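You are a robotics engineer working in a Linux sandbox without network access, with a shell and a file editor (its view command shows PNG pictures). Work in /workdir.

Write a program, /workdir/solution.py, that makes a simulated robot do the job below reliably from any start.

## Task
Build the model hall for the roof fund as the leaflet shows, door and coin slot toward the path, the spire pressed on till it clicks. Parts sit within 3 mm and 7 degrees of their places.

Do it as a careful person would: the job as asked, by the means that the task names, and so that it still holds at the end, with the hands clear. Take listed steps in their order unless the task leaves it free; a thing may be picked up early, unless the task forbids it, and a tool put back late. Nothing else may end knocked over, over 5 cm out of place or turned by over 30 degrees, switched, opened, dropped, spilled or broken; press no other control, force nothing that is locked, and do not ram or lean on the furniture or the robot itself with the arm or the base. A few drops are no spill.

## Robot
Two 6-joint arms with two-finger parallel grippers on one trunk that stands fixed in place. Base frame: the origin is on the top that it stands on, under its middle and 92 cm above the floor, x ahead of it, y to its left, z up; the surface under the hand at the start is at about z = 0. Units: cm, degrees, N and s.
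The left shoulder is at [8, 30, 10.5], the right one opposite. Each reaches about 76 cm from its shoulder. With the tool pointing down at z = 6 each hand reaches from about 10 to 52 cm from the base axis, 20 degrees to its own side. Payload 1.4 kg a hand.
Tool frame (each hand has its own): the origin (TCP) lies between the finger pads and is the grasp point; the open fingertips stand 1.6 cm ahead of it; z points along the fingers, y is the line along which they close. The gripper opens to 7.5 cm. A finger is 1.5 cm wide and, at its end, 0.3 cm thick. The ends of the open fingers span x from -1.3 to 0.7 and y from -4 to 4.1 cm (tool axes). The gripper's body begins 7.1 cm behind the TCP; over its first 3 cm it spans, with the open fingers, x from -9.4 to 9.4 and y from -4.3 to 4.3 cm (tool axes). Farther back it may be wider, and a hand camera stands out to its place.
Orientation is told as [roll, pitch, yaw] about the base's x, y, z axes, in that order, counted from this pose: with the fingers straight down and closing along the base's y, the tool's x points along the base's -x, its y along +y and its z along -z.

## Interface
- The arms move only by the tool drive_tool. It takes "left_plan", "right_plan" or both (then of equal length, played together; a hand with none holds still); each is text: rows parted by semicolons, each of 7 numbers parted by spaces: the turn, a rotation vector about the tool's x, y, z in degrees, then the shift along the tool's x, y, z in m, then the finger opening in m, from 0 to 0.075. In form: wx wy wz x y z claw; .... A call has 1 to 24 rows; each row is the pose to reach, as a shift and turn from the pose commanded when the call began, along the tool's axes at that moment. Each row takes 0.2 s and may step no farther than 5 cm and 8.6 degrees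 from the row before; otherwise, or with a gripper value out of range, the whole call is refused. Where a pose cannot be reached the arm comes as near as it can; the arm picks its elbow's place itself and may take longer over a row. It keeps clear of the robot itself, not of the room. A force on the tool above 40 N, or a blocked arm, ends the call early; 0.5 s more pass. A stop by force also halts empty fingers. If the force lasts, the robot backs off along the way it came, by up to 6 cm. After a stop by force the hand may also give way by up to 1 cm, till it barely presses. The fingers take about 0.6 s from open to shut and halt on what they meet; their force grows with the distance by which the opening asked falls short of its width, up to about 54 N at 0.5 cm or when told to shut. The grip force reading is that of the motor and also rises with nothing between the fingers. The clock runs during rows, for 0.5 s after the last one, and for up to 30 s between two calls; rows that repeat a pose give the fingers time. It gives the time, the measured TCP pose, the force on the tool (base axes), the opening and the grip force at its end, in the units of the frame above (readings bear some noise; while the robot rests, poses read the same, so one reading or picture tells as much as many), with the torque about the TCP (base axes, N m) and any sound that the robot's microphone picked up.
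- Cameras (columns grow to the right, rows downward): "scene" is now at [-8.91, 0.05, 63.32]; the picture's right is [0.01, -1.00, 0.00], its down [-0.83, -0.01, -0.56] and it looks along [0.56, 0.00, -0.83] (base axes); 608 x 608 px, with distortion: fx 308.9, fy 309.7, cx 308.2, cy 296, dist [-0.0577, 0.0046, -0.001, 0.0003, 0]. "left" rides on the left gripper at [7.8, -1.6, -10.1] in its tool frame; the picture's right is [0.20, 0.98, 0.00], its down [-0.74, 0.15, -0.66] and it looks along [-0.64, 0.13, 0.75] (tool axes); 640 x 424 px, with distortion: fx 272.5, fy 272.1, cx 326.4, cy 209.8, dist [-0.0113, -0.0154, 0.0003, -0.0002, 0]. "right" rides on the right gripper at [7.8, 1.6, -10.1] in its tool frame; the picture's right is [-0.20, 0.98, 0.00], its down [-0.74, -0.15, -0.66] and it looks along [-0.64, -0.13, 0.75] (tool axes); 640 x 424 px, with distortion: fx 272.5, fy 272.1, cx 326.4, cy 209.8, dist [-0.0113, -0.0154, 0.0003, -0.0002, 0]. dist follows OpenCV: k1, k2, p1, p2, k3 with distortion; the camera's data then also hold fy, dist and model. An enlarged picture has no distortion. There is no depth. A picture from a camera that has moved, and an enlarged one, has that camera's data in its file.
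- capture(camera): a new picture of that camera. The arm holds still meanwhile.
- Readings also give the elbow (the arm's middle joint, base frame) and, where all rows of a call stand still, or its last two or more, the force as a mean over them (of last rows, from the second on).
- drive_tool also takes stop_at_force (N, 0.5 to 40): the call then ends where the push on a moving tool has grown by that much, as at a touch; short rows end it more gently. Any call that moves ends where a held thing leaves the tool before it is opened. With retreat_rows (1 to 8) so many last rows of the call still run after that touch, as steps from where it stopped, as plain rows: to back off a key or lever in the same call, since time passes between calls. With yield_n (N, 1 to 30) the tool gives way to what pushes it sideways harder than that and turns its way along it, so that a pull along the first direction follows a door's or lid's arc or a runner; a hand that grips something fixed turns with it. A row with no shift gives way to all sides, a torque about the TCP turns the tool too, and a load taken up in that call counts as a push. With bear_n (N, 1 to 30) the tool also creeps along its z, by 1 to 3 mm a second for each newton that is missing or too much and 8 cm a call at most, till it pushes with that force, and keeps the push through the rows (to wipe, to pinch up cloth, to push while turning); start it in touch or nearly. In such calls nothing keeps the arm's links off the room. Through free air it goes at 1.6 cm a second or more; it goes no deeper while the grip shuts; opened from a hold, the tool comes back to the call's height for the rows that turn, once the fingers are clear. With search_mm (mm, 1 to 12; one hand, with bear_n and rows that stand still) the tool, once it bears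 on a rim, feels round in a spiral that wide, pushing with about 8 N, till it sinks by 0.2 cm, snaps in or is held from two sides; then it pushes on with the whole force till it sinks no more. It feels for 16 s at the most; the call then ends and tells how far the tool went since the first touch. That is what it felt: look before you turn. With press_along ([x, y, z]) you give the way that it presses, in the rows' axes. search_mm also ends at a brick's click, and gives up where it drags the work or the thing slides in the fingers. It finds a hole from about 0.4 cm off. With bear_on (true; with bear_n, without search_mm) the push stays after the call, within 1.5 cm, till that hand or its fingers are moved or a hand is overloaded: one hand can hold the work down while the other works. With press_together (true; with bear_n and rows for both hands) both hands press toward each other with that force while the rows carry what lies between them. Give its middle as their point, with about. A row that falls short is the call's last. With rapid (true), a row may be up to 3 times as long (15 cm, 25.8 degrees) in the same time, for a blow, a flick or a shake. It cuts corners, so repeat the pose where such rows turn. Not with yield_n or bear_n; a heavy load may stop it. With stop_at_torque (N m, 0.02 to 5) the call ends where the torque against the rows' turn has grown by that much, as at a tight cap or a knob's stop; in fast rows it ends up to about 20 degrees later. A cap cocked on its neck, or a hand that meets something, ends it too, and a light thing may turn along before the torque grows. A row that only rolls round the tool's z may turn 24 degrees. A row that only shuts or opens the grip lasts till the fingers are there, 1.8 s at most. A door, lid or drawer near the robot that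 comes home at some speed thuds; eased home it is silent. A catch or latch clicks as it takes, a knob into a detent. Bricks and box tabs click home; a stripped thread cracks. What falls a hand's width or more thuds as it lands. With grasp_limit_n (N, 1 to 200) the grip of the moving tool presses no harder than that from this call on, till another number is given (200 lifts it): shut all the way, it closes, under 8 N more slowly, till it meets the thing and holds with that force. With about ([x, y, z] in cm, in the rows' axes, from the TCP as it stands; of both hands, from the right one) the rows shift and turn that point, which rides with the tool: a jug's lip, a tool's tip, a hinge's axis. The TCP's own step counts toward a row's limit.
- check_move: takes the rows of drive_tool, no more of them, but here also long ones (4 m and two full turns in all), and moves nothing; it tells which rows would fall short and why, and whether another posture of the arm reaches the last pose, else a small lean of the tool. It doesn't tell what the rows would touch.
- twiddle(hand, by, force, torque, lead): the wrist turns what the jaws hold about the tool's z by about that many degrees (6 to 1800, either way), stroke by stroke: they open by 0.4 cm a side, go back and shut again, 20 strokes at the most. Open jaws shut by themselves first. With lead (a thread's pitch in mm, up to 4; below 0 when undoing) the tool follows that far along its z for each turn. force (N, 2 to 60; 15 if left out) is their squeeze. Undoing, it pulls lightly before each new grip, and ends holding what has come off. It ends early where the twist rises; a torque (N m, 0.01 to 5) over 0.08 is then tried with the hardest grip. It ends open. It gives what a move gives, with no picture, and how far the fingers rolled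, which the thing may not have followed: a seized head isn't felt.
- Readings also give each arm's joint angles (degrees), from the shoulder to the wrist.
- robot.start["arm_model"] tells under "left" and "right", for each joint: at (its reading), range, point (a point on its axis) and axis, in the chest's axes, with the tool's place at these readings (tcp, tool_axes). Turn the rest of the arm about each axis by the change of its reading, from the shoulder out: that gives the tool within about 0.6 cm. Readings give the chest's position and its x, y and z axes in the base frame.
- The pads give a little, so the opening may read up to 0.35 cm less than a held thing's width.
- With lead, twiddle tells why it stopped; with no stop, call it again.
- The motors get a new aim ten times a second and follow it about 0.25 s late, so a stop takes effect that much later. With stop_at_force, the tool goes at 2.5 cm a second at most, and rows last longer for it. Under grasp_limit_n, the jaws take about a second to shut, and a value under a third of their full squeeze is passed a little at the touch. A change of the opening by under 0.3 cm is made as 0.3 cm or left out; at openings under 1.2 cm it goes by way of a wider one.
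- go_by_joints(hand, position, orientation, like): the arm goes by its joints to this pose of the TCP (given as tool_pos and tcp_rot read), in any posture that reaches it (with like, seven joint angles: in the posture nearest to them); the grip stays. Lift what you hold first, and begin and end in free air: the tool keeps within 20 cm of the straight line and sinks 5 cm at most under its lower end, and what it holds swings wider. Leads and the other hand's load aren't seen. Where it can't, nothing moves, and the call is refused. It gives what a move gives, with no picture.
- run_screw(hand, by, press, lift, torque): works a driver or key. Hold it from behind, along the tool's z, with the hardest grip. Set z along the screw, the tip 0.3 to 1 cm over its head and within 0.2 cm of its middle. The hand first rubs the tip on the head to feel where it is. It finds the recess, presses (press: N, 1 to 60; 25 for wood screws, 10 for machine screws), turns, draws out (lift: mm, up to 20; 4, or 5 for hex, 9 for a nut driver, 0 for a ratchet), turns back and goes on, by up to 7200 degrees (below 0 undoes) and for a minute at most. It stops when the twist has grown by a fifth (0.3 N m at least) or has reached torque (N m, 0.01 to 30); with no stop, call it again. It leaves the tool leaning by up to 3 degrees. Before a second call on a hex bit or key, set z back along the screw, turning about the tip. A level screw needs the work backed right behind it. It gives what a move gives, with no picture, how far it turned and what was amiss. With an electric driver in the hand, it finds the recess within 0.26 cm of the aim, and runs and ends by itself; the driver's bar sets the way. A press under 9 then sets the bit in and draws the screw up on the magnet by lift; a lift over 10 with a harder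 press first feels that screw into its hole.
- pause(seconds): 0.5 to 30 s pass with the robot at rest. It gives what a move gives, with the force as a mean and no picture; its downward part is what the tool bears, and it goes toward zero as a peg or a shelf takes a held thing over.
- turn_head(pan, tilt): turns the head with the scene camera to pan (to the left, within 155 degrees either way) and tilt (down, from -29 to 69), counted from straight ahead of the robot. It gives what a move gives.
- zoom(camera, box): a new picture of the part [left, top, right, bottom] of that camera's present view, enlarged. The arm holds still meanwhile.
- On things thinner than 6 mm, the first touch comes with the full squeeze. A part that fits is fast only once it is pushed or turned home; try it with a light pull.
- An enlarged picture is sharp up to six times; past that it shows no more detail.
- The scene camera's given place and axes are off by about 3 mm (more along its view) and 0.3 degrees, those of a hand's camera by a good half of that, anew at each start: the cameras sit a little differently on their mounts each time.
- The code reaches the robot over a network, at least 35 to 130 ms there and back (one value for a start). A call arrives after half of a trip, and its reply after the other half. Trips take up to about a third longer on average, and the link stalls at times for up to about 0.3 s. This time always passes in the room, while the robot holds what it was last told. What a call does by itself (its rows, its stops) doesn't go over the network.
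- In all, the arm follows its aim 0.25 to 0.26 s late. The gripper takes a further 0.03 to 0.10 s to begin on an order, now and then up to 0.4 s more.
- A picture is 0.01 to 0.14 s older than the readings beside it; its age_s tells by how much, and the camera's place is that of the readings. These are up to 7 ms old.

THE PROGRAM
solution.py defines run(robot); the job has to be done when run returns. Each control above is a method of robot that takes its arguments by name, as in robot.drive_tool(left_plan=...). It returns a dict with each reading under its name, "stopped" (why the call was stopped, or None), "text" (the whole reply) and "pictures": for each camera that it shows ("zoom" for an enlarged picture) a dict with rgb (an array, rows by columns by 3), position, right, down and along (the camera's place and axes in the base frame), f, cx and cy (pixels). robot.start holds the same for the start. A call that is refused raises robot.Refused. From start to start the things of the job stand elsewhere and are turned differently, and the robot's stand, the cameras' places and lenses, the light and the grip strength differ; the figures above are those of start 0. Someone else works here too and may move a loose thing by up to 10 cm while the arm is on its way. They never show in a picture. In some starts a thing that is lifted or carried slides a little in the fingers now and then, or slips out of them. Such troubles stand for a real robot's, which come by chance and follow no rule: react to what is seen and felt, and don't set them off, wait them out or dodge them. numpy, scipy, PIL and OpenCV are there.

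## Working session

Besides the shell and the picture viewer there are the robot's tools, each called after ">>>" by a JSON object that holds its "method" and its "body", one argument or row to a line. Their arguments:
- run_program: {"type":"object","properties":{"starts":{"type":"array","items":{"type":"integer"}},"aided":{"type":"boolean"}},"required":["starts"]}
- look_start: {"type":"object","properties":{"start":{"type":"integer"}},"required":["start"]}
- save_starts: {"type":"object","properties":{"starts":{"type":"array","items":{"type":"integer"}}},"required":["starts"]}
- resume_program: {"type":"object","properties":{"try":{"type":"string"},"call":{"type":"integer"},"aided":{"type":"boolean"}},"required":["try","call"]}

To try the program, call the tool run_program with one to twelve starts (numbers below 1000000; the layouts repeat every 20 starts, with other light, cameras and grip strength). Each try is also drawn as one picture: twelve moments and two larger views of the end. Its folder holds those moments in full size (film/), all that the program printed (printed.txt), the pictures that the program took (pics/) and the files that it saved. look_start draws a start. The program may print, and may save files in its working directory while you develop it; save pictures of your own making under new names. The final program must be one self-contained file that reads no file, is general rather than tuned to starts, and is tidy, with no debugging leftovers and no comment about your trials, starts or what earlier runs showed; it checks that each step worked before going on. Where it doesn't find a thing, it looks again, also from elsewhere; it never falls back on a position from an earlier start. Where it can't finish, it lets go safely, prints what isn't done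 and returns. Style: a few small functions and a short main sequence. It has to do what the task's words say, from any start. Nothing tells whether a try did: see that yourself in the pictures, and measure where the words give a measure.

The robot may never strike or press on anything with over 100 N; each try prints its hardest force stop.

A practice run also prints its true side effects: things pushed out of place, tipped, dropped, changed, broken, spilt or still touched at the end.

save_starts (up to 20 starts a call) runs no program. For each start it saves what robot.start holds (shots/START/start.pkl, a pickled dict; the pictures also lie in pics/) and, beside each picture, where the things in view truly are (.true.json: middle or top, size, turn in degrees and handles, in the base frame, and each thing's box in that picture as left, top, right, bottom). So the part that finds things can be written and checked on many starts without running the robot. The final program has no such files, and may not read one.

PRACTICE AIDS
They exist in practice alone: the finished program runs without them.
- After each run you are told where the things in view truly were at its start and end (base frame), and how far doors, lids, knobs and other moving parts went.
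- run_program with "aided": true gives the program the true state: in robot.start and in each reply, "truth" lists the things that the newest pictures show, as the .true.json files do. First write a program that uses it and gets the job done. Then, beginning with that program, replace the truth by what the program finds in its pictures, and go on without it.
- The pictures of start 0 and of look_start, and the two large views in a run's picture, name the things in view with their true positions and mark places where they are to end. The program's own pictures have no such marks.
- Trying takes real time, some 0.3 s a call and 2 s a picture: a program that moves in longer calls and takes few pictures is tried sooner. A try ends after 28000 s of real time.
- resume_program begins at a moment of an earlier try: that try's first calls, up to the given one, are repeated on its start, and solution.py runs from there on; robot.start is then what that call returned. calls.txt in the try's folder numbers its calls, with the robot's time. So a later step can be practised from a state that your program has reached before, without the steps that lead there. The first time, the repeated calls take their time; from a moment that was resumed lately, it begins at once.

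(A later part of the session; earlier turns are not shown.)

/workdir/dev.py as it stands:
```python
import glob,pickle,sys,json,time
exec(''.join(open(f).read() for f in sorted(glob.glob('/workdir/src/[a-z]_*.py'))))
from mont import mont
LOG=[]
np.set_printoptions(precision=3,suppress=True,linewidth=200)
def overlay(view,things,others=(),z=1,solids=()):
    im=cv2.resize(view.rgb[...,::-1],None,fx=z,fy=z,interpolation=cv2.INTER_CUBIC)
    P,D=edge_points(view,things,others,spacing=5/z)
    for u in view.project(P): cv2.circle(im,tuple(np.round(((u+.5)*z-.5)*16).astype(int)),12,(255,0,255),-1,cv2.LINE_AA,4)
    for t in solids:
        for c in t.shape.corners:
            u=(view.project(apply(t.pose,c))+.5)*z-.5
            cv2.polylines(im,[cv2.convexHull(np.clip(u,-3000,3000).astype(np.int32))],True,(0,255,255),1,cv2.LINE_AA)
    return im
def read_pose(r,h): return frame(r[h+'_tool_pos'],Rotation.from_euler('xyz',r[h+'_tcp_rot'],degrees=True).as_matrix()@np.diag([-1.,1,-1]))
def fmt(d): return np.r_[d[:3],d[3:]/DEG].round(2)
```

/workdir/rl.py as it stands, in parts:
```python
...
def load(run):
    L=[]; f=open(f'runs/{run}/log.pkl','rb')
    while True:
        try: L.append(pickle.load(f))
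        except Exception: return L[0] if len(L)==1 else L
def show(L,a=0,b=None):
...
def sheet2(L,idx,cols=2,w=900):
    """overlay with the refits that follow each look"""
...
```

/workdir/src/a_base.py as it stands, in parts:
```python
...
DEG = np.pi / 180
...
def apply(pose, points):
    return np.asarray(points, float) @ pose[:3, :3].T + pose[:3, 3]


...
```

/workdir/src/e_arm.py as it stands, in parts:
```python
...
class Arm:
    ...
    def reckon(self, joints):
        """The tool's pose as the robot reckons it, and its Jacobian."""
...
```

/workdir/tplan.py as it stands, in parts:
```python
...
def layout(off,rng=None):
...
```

>>> {"method": "run_program", "body": {
  "starts": [0,1,9,2,4,6,3,11,7,8,5,10]
}}

```text
start 0: the program ran to its end; ended at 975 s after 424 calls; force stops 0; side effects: none; picture: runs/018_start0/film.png
truly, at the start (base frame, cm): corner post middle [23.8, -9.8, 6.0], turned -90.0 degrees; corner post middle [23.8, -15.3, 6.0], turned -90.0 degrees; corner post middle [29.3, -9.8, 6.0], turned -90.0 degrees; corner post middle [29.3, -15.3, 6.0], turned -90.0 degrees; door wall middle [23.8, 25.2, 5.3], turned -90.0 degrees; long window wall middle [29.8, 25.2, 5.3], turned -90.0 degrees; short window wall middle [35.8, 21.2, 5.3], turned -90.0 degrees; short window wall middle [35.8, 30.7, 5.3], turned -90.0 degrees; model roof middle [44.3, -15.3, 5.2], turned -90.0 degrees; bell tower middle [45.8, 31.2, 4.4], turned -90.0 degrees; chimney middle [45.8, 19.2, 3.8], turned -90.0 degrees; door step middle [45.8, 11.2, 2.8], turned -90.0 degrees; lawn sign middle [23.8, -21.8, 4.7], turned -90.0 degrees; model tree middle [30.3, -21.8, 5.6], turned -90.0 degrees; spire middle [45.8, 25.2, 4.0],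 turned -90.0 degrees; dinner bun middle [49.0, -34.5, 2.2]
truly, at the end (base frame, cm): corner post middle [35.4, -0.3, 6.6], turned 90.0 degrees; corner post middle [11.9, -13.2, 0.9], turned -63.0 degrees; corner post middle [35.4, 10.7, 6.6], turned -180.0 degrees; corner post middle [28.2, -0.3, 6.6], turned 0.0 degrees; door wall middle [23.8, 25.2, 5.3], turned -90.0 degrees; long window wall middle [29.8, 25.2, 5.3], turned -90.0 degrees; short window wall middle [35.8, 21.2, 5.3], turned -90.0 degrees; short window wall middle [35.8, 30.7, 5.3], turned -90.0 degrees; model roof middle [44.3, -15.3, 5.2], turned -90.0 degrees; bell tower middle [45.8, 31.2, 4.4], turned -90.0 degrees; chimney middle [45.8, 19.2, 3.8], turned -90.0 degrees; door step middle [45.8, 11.2, 2.8], turned -90.0 degrees; lawn sign middle [23.8, -21.8, 4.7], turned -90.0 degrees; model tree middle [30.3, -21.8, 5.6], turned -90.0 degrees; spire middle [45.8, 25.2, 4.0], turned -90.0 degrees; measuring cup middle [33.9, 48.0, 3.0], turned 110.0 degrees
Trying anew: PRACTICE DROP of the post
Trying anew: the post is not where it was
Trying anew: the arm fell short of its way
Trying anew: the arm fell short of its way
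Trying anew: the arm fell short of its way
Trying anew: the arm fell short of its way
Trying anew: the arm fell short of its way
Trying anew: the post was put back
Trying anew: the fingers did not close on the post
Trying anew: the arm fell short of its way
Given up: the post could not be built in. Not built in: post, short wall, short wall, long wall, door wall, step, roof, chimney, tower, spire, sign, tree.

start 1: the program ran to its end; ended at 677 s after 316 calls; force stops 0; side effects: none; picture: runs/018_start1/film.png
truly, at the start (base frame, cm): corner post middle [23.8, -19.8, 6.0], turned -90.0 degrees; corner post middle [23.8, -25.3, 6.0], turned -90.0 degrees; corner post middle [29.3, -19.8, 6.0], turned -90.0 degrees; corner post middle [29.3, -25.3, 6.0], turned -90.0 degrees; door wall middle [23.8, 15.2, 5.3], turned -90.0 degrees; long window wall middle [29.8, 15.2, 5.3], turned -90.0 degrees; short window wall middle [35.8, 11.2, 5.3], turned -90.0 degrees; short window wall middle [35.8, 20.7, 5.3], turned -90.0 degrees; model roof middle [44.3, -25.3, 5.2], turned -90.0 degrees; bell tower middle [45.8, 21.2, 4.4], turned -90.0 degrees; chimney middle [45.8, 9.2, 3.8], turned -90.0 degrees; door step middle [45.8, 1.2, 2.8], turned -90.0 degrees; lawn sign middle [23.8, -31.8, 4.7], turned -90.0 degrees; model tree middle [30.3, -31.8, 5.6], turned -90.0 degrees; spire middle [45.8, 15.2, 4.0], turned -90.0 degrees; measuring cup middle [33.9, 38.0, 3.0], turned 110.0 degrees
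truly, at the end (base frame, cm): corner post middle [35.4, 0.7, 6.6], turned 180.0 degrees; corner post middle [12.7, -14.8, 0.9], turned 104.0 degrees; corner post middle [28.2, -10.3, 6.6], turned 0.0 degrees; corner post middle [35.4, -10.3, 6.6], turned 90.0 degrees; door wall middle [23.8, 15.2, 5.3], turned -90.0 degrees; long window wall middle [29.8, 15.2, 5.3], turned -90.0 degrees; short window wall middle [35.8, 11.2, 5.3], turned -90.0 degrees; short window wall middle [35.8, 20.7, 5.3], turned -90.0 degrees; model roof middle [44.3, -25.3, 5.2], turned -90.0 degrees; bell tower middle [45.8, 21.2, 4.4], turned -90.0 degrees; chimney middle [45.8, 9.2, 3.8], turned -90.0 degrees; door step middle [45.8, 1.2, 2.8], turned -90.0 degrees; lawn sign middle [23.8, -31.8, 4.7], turned -90.0 degrees; model tree middle [30.3, -31.8, 5.6], turned -90.0 degrees; spire middle [45.8, 15.2, 4.0], turned -90.0 degrees; lawn base middle [29.3, -4.8, 3.0], turned -90.0 degrees
Trying anew: PRACTICE DROP of the post
Trying anew: the arm fell short of its way
Trying anew: the arm fell short of its way
Trying anew: the post is not where it was
Trying anew: the arm fell short of its way
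Trying anew: the arm fell short of its way
Trying anew: the arm fell short of its way
Given up: the post could not be built in. Not built in: post, short wall, short wall, long wall, door wall, step, roof, chimney, tower, spire, sign, tree.

start 9: the program ran to its end; ended at 519 s after 253 calls; force stops 0; side effects: none; picture: runs/018_start9/film.png
truly, at the start (base frame, cm): corner post middle [18.8, -4.8, 6.0], turned -90.0 degrees; corner post middle [18.8, -10.3, 6.0], turned -90.0 degrees; corner post middle [24.3, -4.8, 6.0], turned -90.0 degrees; corner post middle [24.3, -10.3, 6.0], turned -90.0 degrees; door wall middle [18.8, 30.2, 5.3], turned -90.0 degrees; long window wall middle [24.8, 30.2, 5.3], turned -90.0 degrees; short window wall middle [30.8, 26.2, 5.3], turned -90.0 degrees; short window wall middle [30.8, 35.7, 5.3], turned -90.0 degrees; model roof middle [39.3, -10.3, 5.2], turned -90.0 degrees; bell tower middle [40.8, 36.2, 4.4], turned -90.0 degrees; chimney middle [40.8, 24.2, 3.8], turned -90.0 degrees; door step middle [40.8, 16.2, 2.8], turned -90.0 degrees; lawn sign middle [18.8, -16.8, 4.7], turned -90.0 degrees; model tree middle [25.3, -16.8, 5.6], turned -90.0 degrees; spire middle [40.8, 30.2, 4.0], turned -90.0 degrees; dinner bun middle [44.0, -29.5, 2.2]
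truly, at the end (base frame, cm): corner post middle [11.8, -0.8, 0.9], turned -9.0 degrees; corner post middle [30.4, 15.7, 6.6], turned -180.0 degrees; corner post middle [30.4, 4.7, 6.6], turned 90.0 degrees; corner post middle [23.2, 4.7, 6.6], turned -1.0 degrees; door wall middle [18.8, 30.2, 5.3], turned -90.0 degrees; long window wall middle [24.8, 30.2, 5.3], turned -90.0 degrees; short window wall middle [30.8, 26.2, 5.3], turned -90.0 degrees; short window wall middle [30.8, 35.7, 5.3], turned -90.0 degrees; model roof middle [39.3, -10.3, 5.2], turned -90.0 degrees; bell tower middle [40.8, 36.2, 4.4], turned -90.0 degrees; chimney middle [40.8, 24.2, 3.8], turned -90.0 degrees; door step middle [40.8, 16.2, 2.8], turned -90.0 degrees; lawn sign middle [18.8, -16.8, 4.7], turned -90.0 degrees; model tree middle [25.3, -16.8, 5.6], turned -90.0 degrees; spire middle [40.8, 30.2, 4.0], turned -90.0 degrees; dinner bun middle [44.1, -39.1, 2.4]
Trying anew: PRACTICE DROP of the post
Trying anew: the post is not where it was
Trying anew: the post is not where it was
Trying anew: the post is not where it was
Trying anew: no way was found to bring the post to its place
Trying anew: no way was found to bring the post to its place
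Trying anew: no way was found to bring the post to its place
Trying anew: no way was found to bring the post to its place
Trying anew: no way was found to bring the post to its place
Given up: the post could not be built in. Not built in: post, short wall, short wall, long wall, door wall, step, roof, chimney, tower, spire, sign, tree.

start 2: the program ran to its end; ended at 862 s after 360 calls; force stops 0; side effects: none; picture: runs/018_start2/film.png
truly, at the start (base frame, cm): corner post middle [23.8, -9.8, 6.0], turned -90.0 degrees; corner post middle [23.8, -15.3, 6.0], turned -90.0 degrees; corner post middle [29.3, -9.8, 6.0], turned -90.0 degrees; corner post middle [29.3, -15.3, 6.0], turned -90.0 degrees; door wall middle [23.8, 25.2, 5.3], turned -90.0 degrees; long window wall middle [29.8, 25.2, 5.3], turned -90.0 degrees; short window wall middle [35.8, 21.2, 5.3], turned -90.0 degrees; short window wall middle [35.8, 30.7, 5.3], turned -90.0 degrees; model roof middle [44.3, -15.3, 5.2], turned -90.0 degrees; bell tower middle [45.8, 31.2, 4.4], turned -90.0 degrees; chimney middle [45.8, 19.2, 3.8], turned -90.0 degrees; door step middle [45.8, 11.2, 2.8], turned -90.0 degrees; lawn sign middle [23.8, -21.8, 4.7], turned -90.0 degrees; model tree middle [30.3, -21.8, 5.6], turned -90.0 degrees; spire middle [45.8, 25.2, 4.0], turned -90.0 degrees; dinner bun middle [49.0, -34.5, 2.2]
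truly, at the end (base frame, cm): corner post middle [35.4, 10.7, 6.6], turned -180.0 degrees; corner post middle [35.4, -0.3, 6.6], turned 90.0 degrees; corner post middle [25.1, -12.6, 2.9], turned -77.0 degrees; corner post middle [28.2, -0.3, 6.6], turned 0.0 degrees; door wall middle [23.8, 25.2, 5.3], turned -90.0 degrees; long window wall middle [29.8, 25.2, 5.3], turned -90.0 degrees; short window wall middle [35.8, 21.2, 5.3], turned -90.0 degrees; short window wall middle [35.8, 30.7, 5.3], turned -90.0 degrees; model roof middle [44.3, -15.3, 5.2], turned -90.0 degrees; bell tower middle [45.8, 31.2, 4.4], turned -90.0 degrees; chimney middle [45.8, 19.2, 3.8], turned -90.0 degrees; door step middle [45.8, 11.2, 2.8], turned -90.0 degrees; lawn sign middle [23.8, -21.8, 4.7], turned -90.0 degrees; model tree middle [30.3, -21.8, 5.6], turned -90.0 degrees; spire middle [45.8, 25.2, 4.0], turned -90.0 degrees; lawn base middle [29.3, 5.2, 3.0], turned -90.0 degrees
Trying anew: the post is not where it was
Trying anew: PRACTICE DROP of the post
Trying anew: the arm fell short of its way
Trying anew: the arm fell short of its way
Trying anew: the arm fell short of its way
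Trying anew: the arm fell short of its way
Trying anew: the arm fell short of its way
Trying anew: the arm fell short of its way
Given up: the post could not be built in. Not built in: post, short wall, short wall, long wall, door wall, step, roof, chimney, tower, spire, sign, tree.

start 4: the program ran to its end; ended at 812 s after 356 calls; force stops 0; side effects: none; picture: runs/018_start4/film.png
truly, at the start (base frame, cm): corner post middle [23.8, -4.8, 6.0], turned -90.0 degrees; corner post middle [23.8, -10.3, 6.0], turned -90.0 degrees; corner post middle [29.3, -4.8, 6.0], turned -90.0 degrees; corner post middle [29.3, -10.3, 6.0], turned -90.0 degrees; door wall middle [23.8, 30.2, 5.3], turned -90.0 degrees; long window wall middle [29.8, 30.2, 5.3], turned -90.0 degrees; short window wall middle [35.8, 26.2, 5.3], turned -90.0 degrees; short window wall middle [35.8, 35.7, 5.3], turned -90.0 degrees; model roof middle [44.3, -10.3, 5.2], turned -90.0 degrees; bell tower middle [45.8, 36.2, 4.4], turned -90.0 degrees; chimney middle [45.8, 24.2, 3.8], turned -90.0 degrees; door step middle [45.8, 16.2, 2.8], turned -90.0 degrees; lawn sign middle [23.8, -16.8, 4.7], turned -90.0 degrees; model tree middle [30.3, -16.8, 5.6], turned -90.0 degrees; spire middle [45.8, 30.2, 4.0], turned -90.0 degrees; dinner bun middle [49.0, -29.5, 2.2]
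truly, at the end (base frame, cm): corner post middle [23.8, -4.8, 6.0], turned -90.0 degrees; corner post middle [23.8, -10.3, 6.0], turned -90.0 degrees; corner post middle [29.3, -4.8, 6.0], turned -90.0 degrees; corner post middle [29.3, -10.3, 6.0], turned -90.0 degrees; door wall middle [23.8, 30.2, 5.3], turned -90.0 degrees; long window wall middle [29.8, 30.2, 5.3], turned -90.0 degrees; short window wall middle [35.8, 26.2, 5.3], turned -90.0 degrees; short window wall middle [35.8, 35.7, 5.3], turned -90.0 degrees; model roof middle [44.3, -10.3, 5.2], turned -90.0 degrees; bell tower middle [45.8, 36.2, 4.4], turned -90.0 degrees; chimney middle [45.8, 24.2, 3.8], turned -90.0 degrees; door step middle [45.8, 16.2, 2.8], turned -90.0 degrees; lawn sign middle [12.2, 10.4, 0.4], turned -114.0 degrees; model tree middle [16.2, -24.8, 1.5], turned -61.0 degrees; spire middle [45.8, 30.2, 4.0], turned -90.0 degrees; measuring cup middle [33.9, 53.0, 3.0], turned 110.0 degrees
Trying anew: PRACTICE DROP of the sign
Trying anew: the sign did not get to its place
Trying anew: the arm fell short of its way
Trying anew: the arm fell short of its way
Trying anew: the arm fell short of its way
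Trying anew: the arm fell short of its way
FAILED the sign could not be built in
Trying anew: PRACTICE DROP of the tree
Trying anew: no way was found to bring the tree to its place
Trying anew: no way was found to bring the tree to its place
Trying anew: no way was found to bring the tree to its place
Trying anew: no way was found to bring the tree to its place
Trying anew: no way was found to bring the tree to its place
FAILED the tree could not be built in
The hall is built.

start 6: the program ran to its end; ended at 400 s after 215 calls; force stops 0; side effects: none; picture: runs/018_start6/film.png
truly, at the start (base frame, cm): corner post middle [23.8, -9.8, 6.0], turned -90.0 degrees; corner post middle [23.8, -15.3, 6.0], turned -90.0 degrees; corner post middle [29.3, -9.8, 6.0], turned -90.0 degrees; corner post middle [29.3, -15.3, 6.0], turned -90.0 degrees; door wall middle [23.8, 25.2, 5.3], turned -90.0 degrees; long window wall middle [29.8, 25.2, 5.3], turned -90.0 degrees; short window wall middle [35.8, 21.2, 5.3], turned -90.0 degrees; short window wall middle [35.8, 30.7, 5.3], turned -90.0 degrees; model roof middle [44.3, -15.3, 5.2], turned -90.0 degrees; bell tower middle [45.8, 31.2, 4.4], turned -90.0 degrees; chimney middle [45.8, 19.2, 3.8], turned -90.0 degrees; door step middle [45.8, 11.2, 2.8], turned -90.0 degrees; lawn sign middle [23.8, -21.8, 4.7], turned -90.0 degrees; model tree middle [30.3, -21.8, 5.6], turned -90.0 degrees; spire middle [45.8, 25.2, 4.0], turned -90.0 degrees; dinner bun middle [49.0, -34.5, 2.2]
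truly, at the end (base frame, cm): corner post middle [23.8, -9.8, 6.0], turned -90.0 degrees; corner post middle [23.8, -15.3, 6.0], turned -90.0 degrees; corner post middle [29.3, -9.8, 6.0], turned -90.0 degrees; corner post middle [29.3, -15.3, 6.0], turned -90.0 degrees; door wall middle [23.8, 25.2, 5.3], turned -90.0 degrees; long window wall middle [29.8, 25.2, 5.3], turned -90.0 degrees; short window wall middle [35.8, 21.2, 5.3], turned -90.0 degrees; short window wall middle [35.8, 30.7, 5.3], turned -90.0 degrees; model roof middle [44.3, -15.3, 5.2], turned -90.0 degrees; bell tower middle [45.8, 31.2, 4.4], turned -90.0 degrees; chimney middle [45.8, 19.2, 3.8], turned -90.0 degrees; door step middle [45.8, 11.2, 2.8], turned -90.0 degrees; lawn sign middle [17.0, -14.1, 0.4], turned 153.0 degrees; model tree middle [37.6, -23.4, 3.5], turned -168.0 degrees; spire middle [45.8, 25.2, 4.0], turned -90.0 degrees; measuring cup middle [33.9, 48.0, 3.0], turned 110.0 degrees
Trying anew: PRACTICE DROP of the sign
Trying anew: no way was found to bring the sign to its place
Trying anew: no way was found to bring the sign to its place
Trying anew: no way was found to bring the sign to its place
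Trying anew: no way was found to bring the sign to its place
Trying anew: no way was found to bring the sign to its place
FAILED the sign could not be built in
Trying anew: PRACTICE DROP of the tree
Trying anew: the tree is not where it was
Trying anew: the tree is not where it was
Trying anew: the tree is not where it was
Trying anew: the tree is not where it was
Trying anew: the tree is not where it was
FAILED the tree could not be built in
The hall is built.

start 3: the program ran to its end; ended at 829 s after 443 calls; force stops 0; side effects: none; picture: runs/018_start3/film.png
truly, at the start (base frame, cm): corner post middle [23.8, -19.8, 6.0], turned -90.0 degrees; corner post middle [23.8, -25.3, 6.0], turned -90.0 degrees; corner post middle [29.3, -19.8, 6.0], turned -90.0 degrees; corner post middle [29.3, -25.3, 6.0], turned -90.0 degrees; door wall middle [23.8, 15.2, 5.3], turned -90.0 degrees; long window wall middle [29.8, 15.2, 5.3], turned -90.0 degrees; short window wall middle [35.8, 11.2, 5.3], turned -90.0 degrees; short window wall middle [35.8, 20.7, 5.3], turned -90.0 degrees; model roof middle [44.3, -25.3, 5.2], turned -90.0 degrees; bell tower middle [45.8, 21.2, 4.4], turned -90.0 degrees; chimney middle [45.8, 9.2, 3.8], turned -90.0 degrees; door step middle [45.8, 1.2, 2.8], turned -90.0 degrees; lawn sign middle [23.8, -31.8, 4.7], turned -90.0 degrees; model tree middle [30.3, -31.8, 5.6], turned -90.0 degrees; spire middle [45.8, 15.2, 4.0], turned -90.0 degrees; measuring cup middle [33.9, 38.0, 3.0], turned 110.0 degrees
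truly, at the end (base frame, cm): corner post middle [23.8, -19.8, 6.0], turned -90.0 degrees; corner post middle [23.8, -25.3, 6.0], turned -90.0 degrees; corner post middle [29.3, -19.8, 6.0], turned -90.0 degrees; corner post middle [29.3, -25.3, 6.0], turned -91.0 degrees; door wall middle [23.8, 15.2, 5.3], turned -90.0 degrees; long window wall middle [29.8, 15.2, 5.3], turned -90.0 degrees; short window wall middle [35.8, 11.2, 5.3], turned -90.0 degrees; short window wall middle [35.8, 20.7, 5.3], turned -90.0 degrees; model roof middle [44.3, -25.3, 5.2], turned -90.0 degrees; bell tower middle [45.8, 21.2, 4.4], turned -90.0 degrees; chimney middle [45.8, 9.2, 3.8], turned -90.0 degrees; door step middle [45.8, 1.2, 2.8], turned -90.0 degrees; lawn sign middle [13.3, -35.7, 0.4], turned 95.0 degrees; model tree middle [14.2, 14.6, 1.5], turned -92.0 degrees; spire middle [45.8, 15.2, 4.0], turned -90.0 degrees; measuring cup middle [33.9, 38.0, 3.0], turned 110.0 degrees
Trying anew: PRACTICE DROP of the sign
Trying anew: no sign was found
Trying anew: no sign was found
Trying anew: no sign was found
Trying anew: no sign was found
Trying anew: no sign was found
FAILED the sign could not be built in
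Trying anew: PRACTICE DROP of the tree
Trying anew: the tree does not sit in its place
Trying anew: the arm fell short of its way
Trying anew: the arm fell short of its way
Trying anew: the arm fell short of its way
Trying anew: the arm fell short of its way
FAILED the tree could not be built in
The hall is built.

start 11: the program ran to its end; ended at 520 s after 280 calls; force stops 0; side effects: fund tree is still touched; picture: runs/018_start11/film.png
truly, at the start (base frame, cm): corner post middle [18.8, 0.2, 6.0], turned -90.0 degrees; corner post middle [18.8, -5.3, 6.0], turned -90.0 degrees; corner post middle [24.3, 0.2, 6.0], turned -90.0 degrees; corner post middle [24.3, -5.3, 6.0], turned -90.0 degrees; door wall middle [18.8, 35.2, 5.3], turned -90.0 degrees; long window wall middle [24.8, 35.2, 5.3], turned -90.0 degrees; short window wall middle [30.8, 31.2, 5.3], turned -90.0 degrees; short window wall middle [30.8, 40.7, 5.3], turned -90.0 degrees; model roof middle [39.3, -5.3, 5.2], turned -90.0 degrees; bell tower middle [40.8, 41.2, 4.4], turned -90.0 degrees; chimney middle [40.8, 29.2, 3.8], turned -90.0 degrees; door step middle [40.8, 21.2, 2.8], turned -90.0 degrees; lawn sign middle [18.8, -11.8, 4.7], turned -90.0 degrees; model tree middle [25.3, -11.8, 5.6], turned -90.0 degrees; spire middle [40.8, 35.2, 4.0], turned -90.0 degrees; dinner bun middle [44.1, -34.1, 2.4]
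truly, at the end (base frame, cm): corner post middle [18.8, -5.3, 6.0], turned -90.0 degrees; corner post middle [24.3, 0.2, 6.0], turned -90.0 degrees; corner post middle [24.3, -5.3, 6.0], turned -90.0 degrees; door wall middle [18.8, 35.2, 5.3], turned -90.0 degrees; long window wall middle [24.8, 35.2, 5.3], turned -90.0 degrees; short window wall middle [30.8, 31.2, 5.3], turned -90.0 degrees; short window wall middle [30.8, 40.7, 5.3], turned -90.0 degrees; model roof middle [39.3, -5.3, 5.2], turned -90.0 degrees; bell tower middle [40.8, 41.2, 4.4], turned -90.0 degrees; chimney middle [40.8, 29.2, 3.8], turned -90.0 degrees; door step middle [40.8, 21.2, 2.8], turned -90.0 degrees; lawn sign middle [14.6, -14.0, 2.4], turned -57.0 degrees; model tree middle [8.0, 15.1, 2.6], turned 78.0 degrees; spire middle [40.8, 35.2, 4.0], turned -90.0 degrees; lawn base middle [24.3, 15.2, 3.0], turned -90.0 degrees; hall model board middle [31.8, 15.2, 1.7], turned -90.0 degrees
Trying anew: PRACTICE DROP of the sign
Trying anew: the arm fell short of its way
Trying anew: the arm fell short of its way
Trying anew: the arm fell short of its way
Trying anew: the sign was put back
Trying anew: no way was found to bring the sign to its place
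Trying anew: no way was found to bring the sign to its place
Trying anew: no way was found to bring the sign to its place
Trying anew: no way was found to bring the sign to its place
FAILED the sign could not be built in
Trying anew: PRACTICE DROP of the tree
Trying anew: the arm fell short of its way
Trying anew: the arm fell short of its way
Trying anew: the arm fell short of its way
Trying anew: the arm fell short of its way
Trying anew: the arm fell short of its way
Trying anew: the arm fell short of its way
Trying anew: the arm fell short of its way
Trying anew: the tree was put back
Trying anew: the arm fell short of its way
Trying anew: the arm fell short of its way
Trying anew: the arm fell short of its way
Trying anew: the arm fell short of its way
FAILED the tree could not be built in
Given up: the arm fell short of its way. Not built in: post, post, post, post, short wall, short wall, long wall, door wall, step, roof, chimney, tower, spire, sign, tree.

start 7: the program ran to its end; ended at 518 s after 265 calls; force stops 0; side effects: none; picture: runs/018_start7/film.png
truly, at the start (base frame, cm): corner post middle [23.8, -9.8, 6.0], turned -90.0 degrees; corner post middle [23.8, -15.3, 6.0], turned -90.0 degrees; corner post middle [29.3, -9.8, 6.0], turned -90.0 degrees; corner post middle [29.3, -15.3, 6.0], turned -90.0 degrees; door wall middle [23.8, 25.2, 5.3], turned -90.0 degrees; long window wall middle [29.8, 25.2, 5.3], turned -90.0 degrees; short window wall middle [35.8, 21.2, 5.3], turned -90.0 degrees; short window wall middle [35.8, 30.7, 5.3], turned -90.0 degrees; model roof middle [44.3, -15.3, 5.2], turned -90.0 degrees; bell tower middle [45.8, 31.2, 4.4], turned -90.0 degrees; chimney middle [45.8, 19.2, 3.8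], turned -90.0 degrees; door step middle [45.8, 11.2, 2.8], turned -90.0 degrees; lawn sign middle [23.8, -21.8, 4.7], turned -90.0 degrees; model tree middle [30.3, -21.8, 5.6], turned -90.0 degrees; spire middle [45.8, 25.2, 4.0], turned -90.0 degrees; dinner bun middle [49.0, -34.5, 2.2]
truly, at the end (base frame, cm): corner post middle [35.4, 10.7, 6.6], turned -180.0 degrees; corner post middle [23.8, -15.3, 6.0], turned -90.0 degrees; corner post middle [28.2, 10.7, 6.6], turned -91.0 degrees; corner post middle [29.3, -15.3, 6.0], turned -90.0 degrees; door wall middle [23.8, 25.2, 5.3], turned -90.0 degrees; long window wall middle [29.4, 25.2, 5.2], turned -90.0 degrees; short window wall middle [33.6, 18.5, 3.2], turned -90.0 degrees; short window wall middle [31.9, 10.6, 7.3], turned 180.0 degrees; model roof middle [44.3, -15.3, 5.2], turned -90.0 degrees; bell tower middle [45.8, 31.2, 4.4], turned -90.0 degrees; chimney middle [45.8, 19.2, 3.8], turned -90.0 degrees; door step middle [45.8, 11.2, 2.8], turned -90.0 degrees; lawn sign middle [23.8, -21.8, 4.7], turned -90.0 degrees; model tree middle [30.3, -21.8, 5.6], turned -90.0 degrees; spire middle [45.8, 25.2, 4.0], turned -90.0 degrees; measuring cup middle [33.9, 48.0, 3.0], turned 110.0 degrees
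Trying anew: the post is not where it was
Trying anew: the post is not where it was
Trying anew: the post is not where it was
Trying anew: PRACTICE DROP of the short wall
Not seen in its place: post, post

start 8: the program ran to its end; ended at 407 s after 229 calls; force stops 0; side effects: none; picture: runs/018_start8/film.png
truly, at the start (base frame, cm): corner post middle [23.8, -9.8, 6.0], turned -90.0 degrees; corner post middle [23.8, -15.3, 6.0], turned -90.0 degrees; corner post middle [29.3, -9.8, 6.0], turned -90.0 degrees; corner post middle [29.3, -15.3, 6.0], turned -90.0 degrees; door wall middle [23.8, 25.2, 5.3], turned -90.0 degrees; long window wall middle [29.8, 25.2, 5.3], turned -90.0 degrees; short window wall middle [35.8, 21.2, 5.3], turned -90.0 degrees; short window wall middle [35.8, 30.7, 5.3], turned -90.0 degrees; model roof middle [44.3, -15.3, 5.2], turned -90.0 degrees; bell tower middle [45.8, 31.2, 4.4], turned -90.0 degrees; chimney middle [45.8, 19.2, 3.8], turned -90.0 degrees; door step middle [45.8, 11.2, 2.8], turned -90.0 degrees; lawn sign middle [23.8, -21.8, 4.7], turned -90.0 degrees; model tree middle [30.3, -21.8, 5.6], turned -90.0 degrees; spire middle [45.8, 25.2, 4.0], turned -90.0 degrees; dinner bun middle [49.0, -34.5, 2.2]
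truly, at the end (base frame, cm): corner post middle [35.3, -0.4, 6.6], turned 90.0 degrees; corner post middle [28.1, -0.4, 6.6], turned 0.0 degrees; corner post middle [29.3, -9.8, 6.0], turned -90.0 degrees; corner post middle [29.3, -15.3, 6.0], turned -90.0 degrees; door wall middle [23.8, 25.2, 5.3], turned -90.0 degrees; long window wall middle [29.4, 25.2, 5.2], turned -90.0 degrees; short window wall middle [31.6, 18.9, 5.1], turned -50.0 degrees; short window wall middle [31.7, -0.3, 7.3], turned -180.0 degrees; model roof middle [44.3, -15.3, 5.2], turned -90.0 degrees; bell tower middle [45.8, 31.2, 4.4], turned -90.0 degrees; chimney middle [45.8, 19.2, 3.8], turned -90.0 degrees; door step middle [45.8, 11.2, 2.8], turned -90.0 degrees; lawn sign middle [23.8, -21.8, 4.7], turned -90.0 degrees; model tree middle [30.3, -21.8, 5.6], turned -90.0 degrees; spire middle [45.8, 25.2, 4.0], turned -90.0 degrees; measuring cup middle [33.9, 48.0, 3.0], turned 110.0 degrees
Trying anew: PRACTICE DROP of the short wall
Not seen in its place: post, short wall

start 5: the program ran to its end; ended at 257 s after 166 calls; force stops 0; side effects: none; picture: runs/018_start5/film.png
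truly, at the start (base frame, cm): corner post middle [23.8, -19.8, 6.0], turned -90.0 degrees; corner post middle [23.8, -25.3, 6.0], turned -90.0 degrees; corner post middle [29.3, -19.8, 6.0], turned -90.0 degrees; corner post middle [29.3, -25.3, 6.0], turned -90.0 degrees; door wall middle [23.8, 15.2, 5.3], turned -90.0 degrees; long window wall middle [29.8, 15.2, 5.3], turned -90.0 degrees; short window wall middle [35.8, 11.2, 5.3], turned -90.0 degrees; short window wall middle [35.8, 20.7, 5.3], turned -90.0 degrees; model roof middle [44.3, -25.3, 5.2], turned -90.0 degrees; bell tower middle [45.8, 21.2, 4.4], turned -90.0 degrees; chimney middle [45.8, 9.2, 3.8], turned -90.0 degrees; door step middle [45.8, 1.2, 2.8], turned -90.0 degrees; lawn sign middle [23.8, -31.8, 4.7], turned -90.0 degrees; model tree middle [30.3, -31.8, 5.6], turned -90.0 degrees; spire middle [45.8, 15.2, 4.0], turned -90.0 degrees; measuring cup middle [33.9, 38.0, 3.0], turned 110.0 degrees
truly, at the end (base frame, cm): corner post middle [28.2, 0.7, 6.6], turned -90.0 degrees; corner post middle [23.8, -25.3, 6.0], turned -90.0 degrees; corner post middle [28.2, -10.3, 6.6], turned 0.0 degrees; corner post middle [29.3, -25.3, 6.0], turned -90.0 degrees; door wall middle [18.6, 12.3, 1.8], turned -93.0 degrees; long window wall middle [29.8, 15.2, 5.3], turned -90.0 degrees; short window wall middle [35.8, 11.2, 5.3], turned -90.0 degrees; short window wall middle [35.8, 20.7, 5.3], turned -90.0 degrees; model roof middle [44.3, -25.3, 5.2], turned -90.0 degrees; bell tower middle [45.8, 21.2, 4.4], turned -90.0 degrees; chimney middle [45.8, 9.2, 3.8], turned -90.0 degrees; door step middle [45.8, 1.2, 2.8], turned -90.0 degrees; lawn sign middle [23.8, -31.8, 4.7],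 turned -90.0 degrees; model tree middle [30.3, -31.8, 5.6], turned -90.0 degrees; spire middle [45.8, 15.2, 4.0], turned -90.0 degrees; measuring cup middle [33.9, 38.0, 3.0], turned 110.0 degrees
Trying anew: PRACTICE DROP of the door wall
Trying anew: no way was found to bring the door wall to its place
Trying anew: no way was found to bring the door wall to its place
Trying anew: no way was found to bring the door wall to its place
Trying anew: no way was found to bring the door wall to its place
Trying anew: no way was found to bring the door wall to its place
FAILED the door wall could not be built in
Not seen in its place: post, post

start 10: the program ran to its end; ended at 268 s after 174 calls; force stops 0; side effects: none; picture: runs/018_start10/film.png
truly, at the start (base frame, cm): corner post middle [23.8, -9.8, 6.0], turned -90.0 degrees; corner post middle [23.8, -15.3, 6.0], turned -90.0 degrees; corner post middle [29.3, -9.8, 6.0], turned -90.0 degrees; corner post middle [29.3, -15.3, 6.0], turned -90.0 degrees; door wall middle [23.8, 25.2, 5.3], turned -90.0 degrees; long window wall middle [29.8, 25.2, 5.3], turned -90.0 degrees; short window wall middle [35.8, 21.2, 5.3], turned -90.0 degrees; short window wall middle [35.8, 30.7, 5.3], turned -90.0 degrees; model roof middle [44.3, -15.3, 5.2], turned -90.0 degrees; bell tower middle [45.8, 31.2, 4.4], turned -90.0 degrees; chimney middle [45.8, 19.2, 3.8], turned -90.0 degrees; door step middle [45.8, 11.2, 2.8], turned -90.0 degrees; lawn sign middle [23.8, -21.8, 4.7], turned -90.0 degrees; model tree middle [30.3, -21.8, 5.6], turned -90.0 degrees; spire middle [45.8, 25.2, 4.0], turned -90.0 degrees; dinner bun middle [49.0, -34.5, 2.2]
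truly, at the end (base frame, cm): corner post middle [28.2, 10.7, 6.6], turned -90.0 degrees; corner post middle [28.2, -0.3, 6.6], turned -1.0 degrees; corner post middle [29.3, -9.8, 6.0], turned -90.0 degrees; corner post middle [29.3, -15.3, 6.0], turned -90.0 degrees; door wall middle [18.1, 23.2, 1.6], turned -90.0 degrees; long window wall middle [29.8, 25.2, 5.3], turned -90.0 degrees; short window wall middle [35.8, 21.2, 5.3], turned -90.0 degrees; short window wall middle [35.8, 30.7, 5.3], turned -90.0 degrees; model roof middle [44.3, -15.3, 5.2], turned -90.0 degrees; bell tower middle [45.8, 31.2, 4.4], turned -90.0 degrees; chimney middle [45.8, 19.2, 3.8], turned -90.0 degrees; door step middle [45.8, 11.2, 2.8], turned -90.0 degrees; lawn sign middle [23.8, -21.8, 4.7], turned -90.0 degrees; model tree middle [30.3, -21.8, 5.6], turned -90.0 degrees; spire middle [45.8, 25.2, 4.0], turned -90.0 degrees; measuring cup middle [33.9, 48.0, 3.0], turned 110.0 degrees
Trying anew: PRACTICE DROP of the door wall
Trying anew: no way was found to bring the door wall to its place
Trying anew: no way was found to bring the door wall to its place
Trying anew: no way was found to bring the door wall to its place
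Trying anew: no way was found to bring the door wall to its place
Trying anew: no way was found to bring the door wall to its place
FAILED the door wall could not be built in
Not seen in its place: post, post
```

```bash
cd /workdir; python3 - <<'E'
from rl import *
from tplan import layout
S=layout(np.array((0,0))); A={a.side:a for a in S.arms}
for s in (0,1,2,4,3,11):
    L=load(f'018_start{s}'); n=0
    for i,e in enumerate(L):
        if e[0]=='drive' and 'out of reach' in e[7]:
            n+=1
            if n in (1,3,5):
                a=A[e[1]]; P=a.reckon(e[3])[0]; Q=a.reckon(e[2][-1])[0]
                m=[l for l in e[7].split('\n') if 'out of reach' in l][0]
                print(s,i,e[1][0],len(e[2]),'q',(e[3]/DEG).round(),'goal',(e[2][-1]/DEG).round(),'tcp',Q[:3,3].round(1),'cam',(Q@a.mount)[:3,3].round(1),'back',apply(Q,(-9.3,0,-8)).round(1),'\n     ',m[:260])
E
```

```text
0 493 r 24 q [ 88. -58. 140.  58. 108.  22.] goal [114. -51. 142.  60. 116. -40.] tcp [  9.7 -14.   12.4] cam [ 13.5 -24.9  18.5] back [ -0.1 -13.9  19.8] 
      right hand out of reach, approached as far as the arm can: row 11 (row 11: the arm would meet the robot's body; short by 0.1 cm and 4.0 degrees)
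0 565 r 24 q [ 65. -57. 138.  55.  93.   8.] goal [ 76. -55. 141.  62.  83. -82.] tcp [ 12.4 -14.1  12.5] cam [ 19.2 -23.4  18.7] back [  3.6 -15.7  20.8] 
      right hand out of reach, approached as far as the arm can: row 9 (row 9: the arm would meet the robot's body; short by 0.1 cm and 3.0 degrees)
0 583 r 24 q [ 63. -62. 136.  56.  91.   2.] goal [ 76. -54. 140.  63.  82. -90.] tcp [ 12.2 -13.6  12.5] cam [ 19.8 -21.8  19.3] back [  3.2 -16.2  20.5] 
      right hand out of reach, approached as far as the arm can: row 2 (row 2: the arm would meet the robot's body; short by 0.3 cm and 5.0 degrees)
1 342 r 24 q [ 71. -48. 134.  62.  93.   6.] goal [117. -56. 146.  61. 114. -46.] tcp [  9.1 -14.8  10.9] cam [ 14.3 -24.9  17.4] back [ -0.8 -16.   18.1] 
      right hand out of reach, approached as far as the arm can: row 10 (row 10: the arm would meet the robot's body; short by 0.5 cm and 8.0 degrees)
1 403 l 18 q [ 96.  48.  62.  76. 121. -72.] goal [ 96.  53.  57.  78. 122. -72.] tcp [ 14.1 -15.    4.7] cam [ 14.7 -13.2  16.9] back [  2.1 -17.    6.3] 
      left hand out of reach, approached as far as the arm can: row 14 (row 14: the arm would meet the robot's body; short by 0.6 cm and 1.0 degrees)
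1 480 r 13 q [128. -30. 152.  58. 125. -61.] goal [128. -24. 152.  58. 124. -62.] tcp [  9.8 -14.4   5.6] cam [ 11.8 -17.8  18. ] back [ -1.9 -17.6   7.1] 
      right hand out of reach, approached as far as the arm can: row 12 (row 12: the arm would meet the robot's body; short by 0.9 cm and 5.0 degrees)
2 447 l 17 q [ 90.  49.  62.  75. 135. -70.] goal [ 90.  55.  57.  77. 136. -70.] tcp [ 21.  -14.6   6.3] cam [ 18.6 -12.7  18.2] back [  9.2 -17.6   5.1] 
      left hand out of reach, approached as far as the arm can: row 12 (row 12: the arm would meet the other arm; short by 0.3 cm and 0.0 degrees)
2 486 l 8 q [ 88.  49.  61.  73. 125. -76.] goal [ 88.  52.  60.  73. 125. -76.] tcp [ 20.8 -14.5   5. ] cam [ 20.8 -12.5  17.1] back [  8.9 -17.3   6.1] 
      left hand out of reach, approached as far as the arm can: row 1 (row 1: the arm would meet the other arm; short by 0.7 cm and 1.0 degrees)
2 525 l 18 q [ 89.  48.  62.  74. 130. -74.] goal [ 89.  52.  59.  75. 131. -74.] tcp [ 20.9 -14.5   6.6] cam [ 19.8 -12.3  18.7] back [  9.  -17.4   6.6] 
      left hand out of reach, approached as far as the arm can: row 15 (row 15: the arm would meet the other arm; short by 0.5 cm and 1.0 degrees)
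4 389 l 16 q [116. -44. 155.  47. 128. -92.] goal [115. -21. 156.  48. 127. -92.] tcp [12.3 11.9  4.2] cam [12.8 12.4 16.5] back [ 1.4 17.4  5.1] 
      left hand out of reach, approached as far as the arm can: row 12 (row 12: the arm would meet the robot's body; short by 1.0 cm and 4.0 degrees)
4 417 l 15 q [117. -43. 155.  47. 129. -91.] goal [115. -21. 156.  48. 127. -92.] tcp [12.3 11.9  4.2] cam [12.8 12.4 16.5] back [ 1.4 17.4  5.1] 
      left hand out of reach, approached as far as the arm can: row 11 (row 11: the arm would meet the robot's body; short by 0.7 cm and 3.0 degrees)
3 550 l 24 q [ 77. -63. 140.  58. 105.  22.] goal [107. -58. 146.  59. 118. -44.] tcp [12.2 14.9 12.4] cam [14.8 25.6 17.8] back [ 2.2 14.5 19.4] 
      left hand out of reach, approached as far as the arm can: row 10 (row 10: the arm would meet the robot's body; short by 0.3 cm and 7.0 degrees)
3 589 l 7 q [115. -12. 145.  61. 121. -60.] goal [111. -12. 146.  59. 122. -67.] tcp [13.1 14.5  5. ] cam [13.9 15.7 17.2] back [ 0.9 14.8  6.4] 
      left hand out of reach, approached as far as the arm can: row 2 (row 2: the arm would meet the robot's body; short by 0.3 cm and 1.0 degrees)
11 153 r 8 q [  86.   46.   56.   83.   65. -106.] goal [  86.   46.   60.   78.   64. -106.] tcp [ 5.8 16.   3.7] cam [17.6 16.1  9.2] back [ 1.1 14.5 14.9] 
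      right hand out of reach, approached as far as the arm can: row 3 (row 3: the arm would meet the robot's body; short by 0.5 cm and 0.0 degrees)
11 191 r 8 q [  86.   46.   57.   82.   64. -107.] goal [  86.   46.   60.   78.   64. -106.] tcp [ 5.8 16.   3.7] cam [17.6 16.1  9.2] back [ 1.1 14.5 14.9] 
      right hand out of reach, approached as far as the arm can: row 3 (row 3: the arm would meet the robot's body; short by 0.5 cm and 0.0 degrees)
11 345 r 3 q [ 89.  40.  65.  67.  74. -77.] goal [ 89.  41.  66.  67.  74. -78.] tcp [ 6.6 16.5  4.9] cam [16.5 12.  12.1] back [ 0.  17.4 15.2] 
      right hand out of reach, approached as far as the arm can: row 2 (row 2: the arm would meet the robot's body; short by 0.4 cm and 0.0 degrees)
```

```bash
cd /workdir && python3 - <<'E'
from rl import *
for s in (2,7):
    L=load(f'018_start{s}')
    idx=[i for i,e in enumerate(L) if e[0]=='trouble' and 'not where' in e[1]]
    print(s,idx)
    for i in idx[:3]: show(L,i-7,i+1)
L=load('018_start7'); idx=[i for i,e in enumerate(L) if e[0]=='trouble' and 'not where' in e[1]]
sheet2(L,idx[:3],3,640)
E
```

```text
2 [215]
208 drive l 3 q [ 46.2  25.2  64.9  71.8  78.9 -42.3] q-c [-0.04  1.47 -0.24  0.13  0.03 -0.04] w 2.82 F [ 4.5 -4.5  1.6] 
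209 drive l 24 q [62.3 -0.1 61.9 74.7 98.6 35. ] q-c [-0.52  0.32  0.54 -0.61 -1.24 -1.22] w 3.42 F [ 0.8  2.1 -2.5] 
210 drive l 12 q [ 69.6  -9.2  60.8  76.  107.9  68.5] q-c [-0.27 -0.68  1.22 -0.83 -0.8  -0.75] w 3.42 F [-0.3  3.6 -9.1] 
211 located 0.951 [-0.34  0.02  0.13  0.01 -0.6  -0.51] [0.19 0.26 0.18 0.46 0.45 0.44]
212 look f=272 found 0.95 err [ 0.36  0.08 -0.21  0.34  0.02 -0.08]
213   refit post 0.00 [0. 0. 0. 0. 0. 0.]
214   refit post 0.00 [0. 0. 0. 0. 0. 0.]
215 trouble the post is not where it was
7 [71, 88, 105]
64 drive l 2 q [-24.7 -17.8 104.9  38.6  89.2  -0.6] q-c [-0.16  0.87  0.41 -0.08 -0.11  0.  ] w 7.49 F [ 1.2  1.7 -0.5] 
65 drive l 24 q [ 50.6  11.7  71.2  67.6 102.3  55.6] q-c [-0.5  -0.16  1.63 -1.05 -0.9  -0.99] w 3.37 F [-0.1  3.  -2.6] 
66 drive l 12 q [ 68.9  -9.9  61.9  75.  105.4  69.7] q-c [-0.67 -0.93  1.06 -0.95 -1.2  -0.87] w 3.37 F [ 0.5  1.9 -3.7] 
67 located 0.944 [-0.26 -0.01  0.18 -0.13 -0.67 -0.09] [0.22 0.29 0.2  0.62 0.54 0.48]
68 look f=272 found 0.94 err [ 0.18  0.04 -0.22  0.32 -0.08 -0.01]
69   refit post 0.00 [0. 0. 0. 0. 0. 0.]
70   refit post 0.00 [0. 0. 0. 0. 0. 0.]
71 trouble the post is not where it was
81 drive l 2 q [-24.7 -17.4 104.2  38.9  90.6   0.6] q-c [ 0.1   0.99  0.02 -0.09  0.01  0.05] w 4.36 F [2.2 0.8 0. ] 
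82 drive l 24 q [52.7 24.3 63.5 73.3 96.7 56.8] q-c [-0.26 -1.91  2.39 -1.88 -1.06 -1.26] w 3.37 F [-5.5  8.9 -6.2] 
83 drive l 14 q [65.7 -1.6 54.9 80.1 98.2 67.2] q-c [-0.29 -0.69  1.23 -1.05 -0.71 -0.46] w 3.37 F [ 0.6  2.  -3.2] 
84 located 0.954 [-0.13  0.    0.05  0.   -0.17 -0.14] [0.17 0.19 0.16 0.45 0.45 0.41]
85 look f=272 found 0.95 err [ 0.16 -0.   -0.04  0.11  0.02  0.01]
86   refit post 0.17 [ 0.02  0.    0.    0.    0.   -0.  ]
87   refit post 0.17 [ 0.02  0.    0.    0.    0.   -0.  ]
88 trouble the post is not where it was
98 drive l 2 q [-24.5 -17.3 104.1  39.   90.7   0.7] q-c [ 0.1   1.02 -0.01 -0.02  0.1   0.07] w 4.36 F [3.1 0.8 0.8] 
99 drive l 24 q [ 53.1  11.4  74.3  64.6 109.   57.7] q-c [-0.43  1.22  0.34 -0.72 -0.97 -0.91] w 3.37 F [-0.5  3.3 -2.7] 
100 drive l 14 q [ 72.5 -12.2  67.3  71.1 113.9  72.3] q-c [-0.28 -0.28  0.92 -0.76 -0.86 -0.68] w 3.37 F [ 2.4  3.5 -7.9] 
101 located 0.947 [-0.03  0.01  0.03  0.09 -0.24 -0.09] [0.18 0.17 0.15 0.46 0.43 0.41]
102 look f=272 found 0.95 err [-0.06  0.14 -0.29  0.26 -0.21 -0.05]
103   refit post 0.00 [0. 0. 0. 0. 0. 0.]
104   refit post 0.00 [0. 0. 0. 0. 0. 0.]
105 trouble the post is not where it was
```

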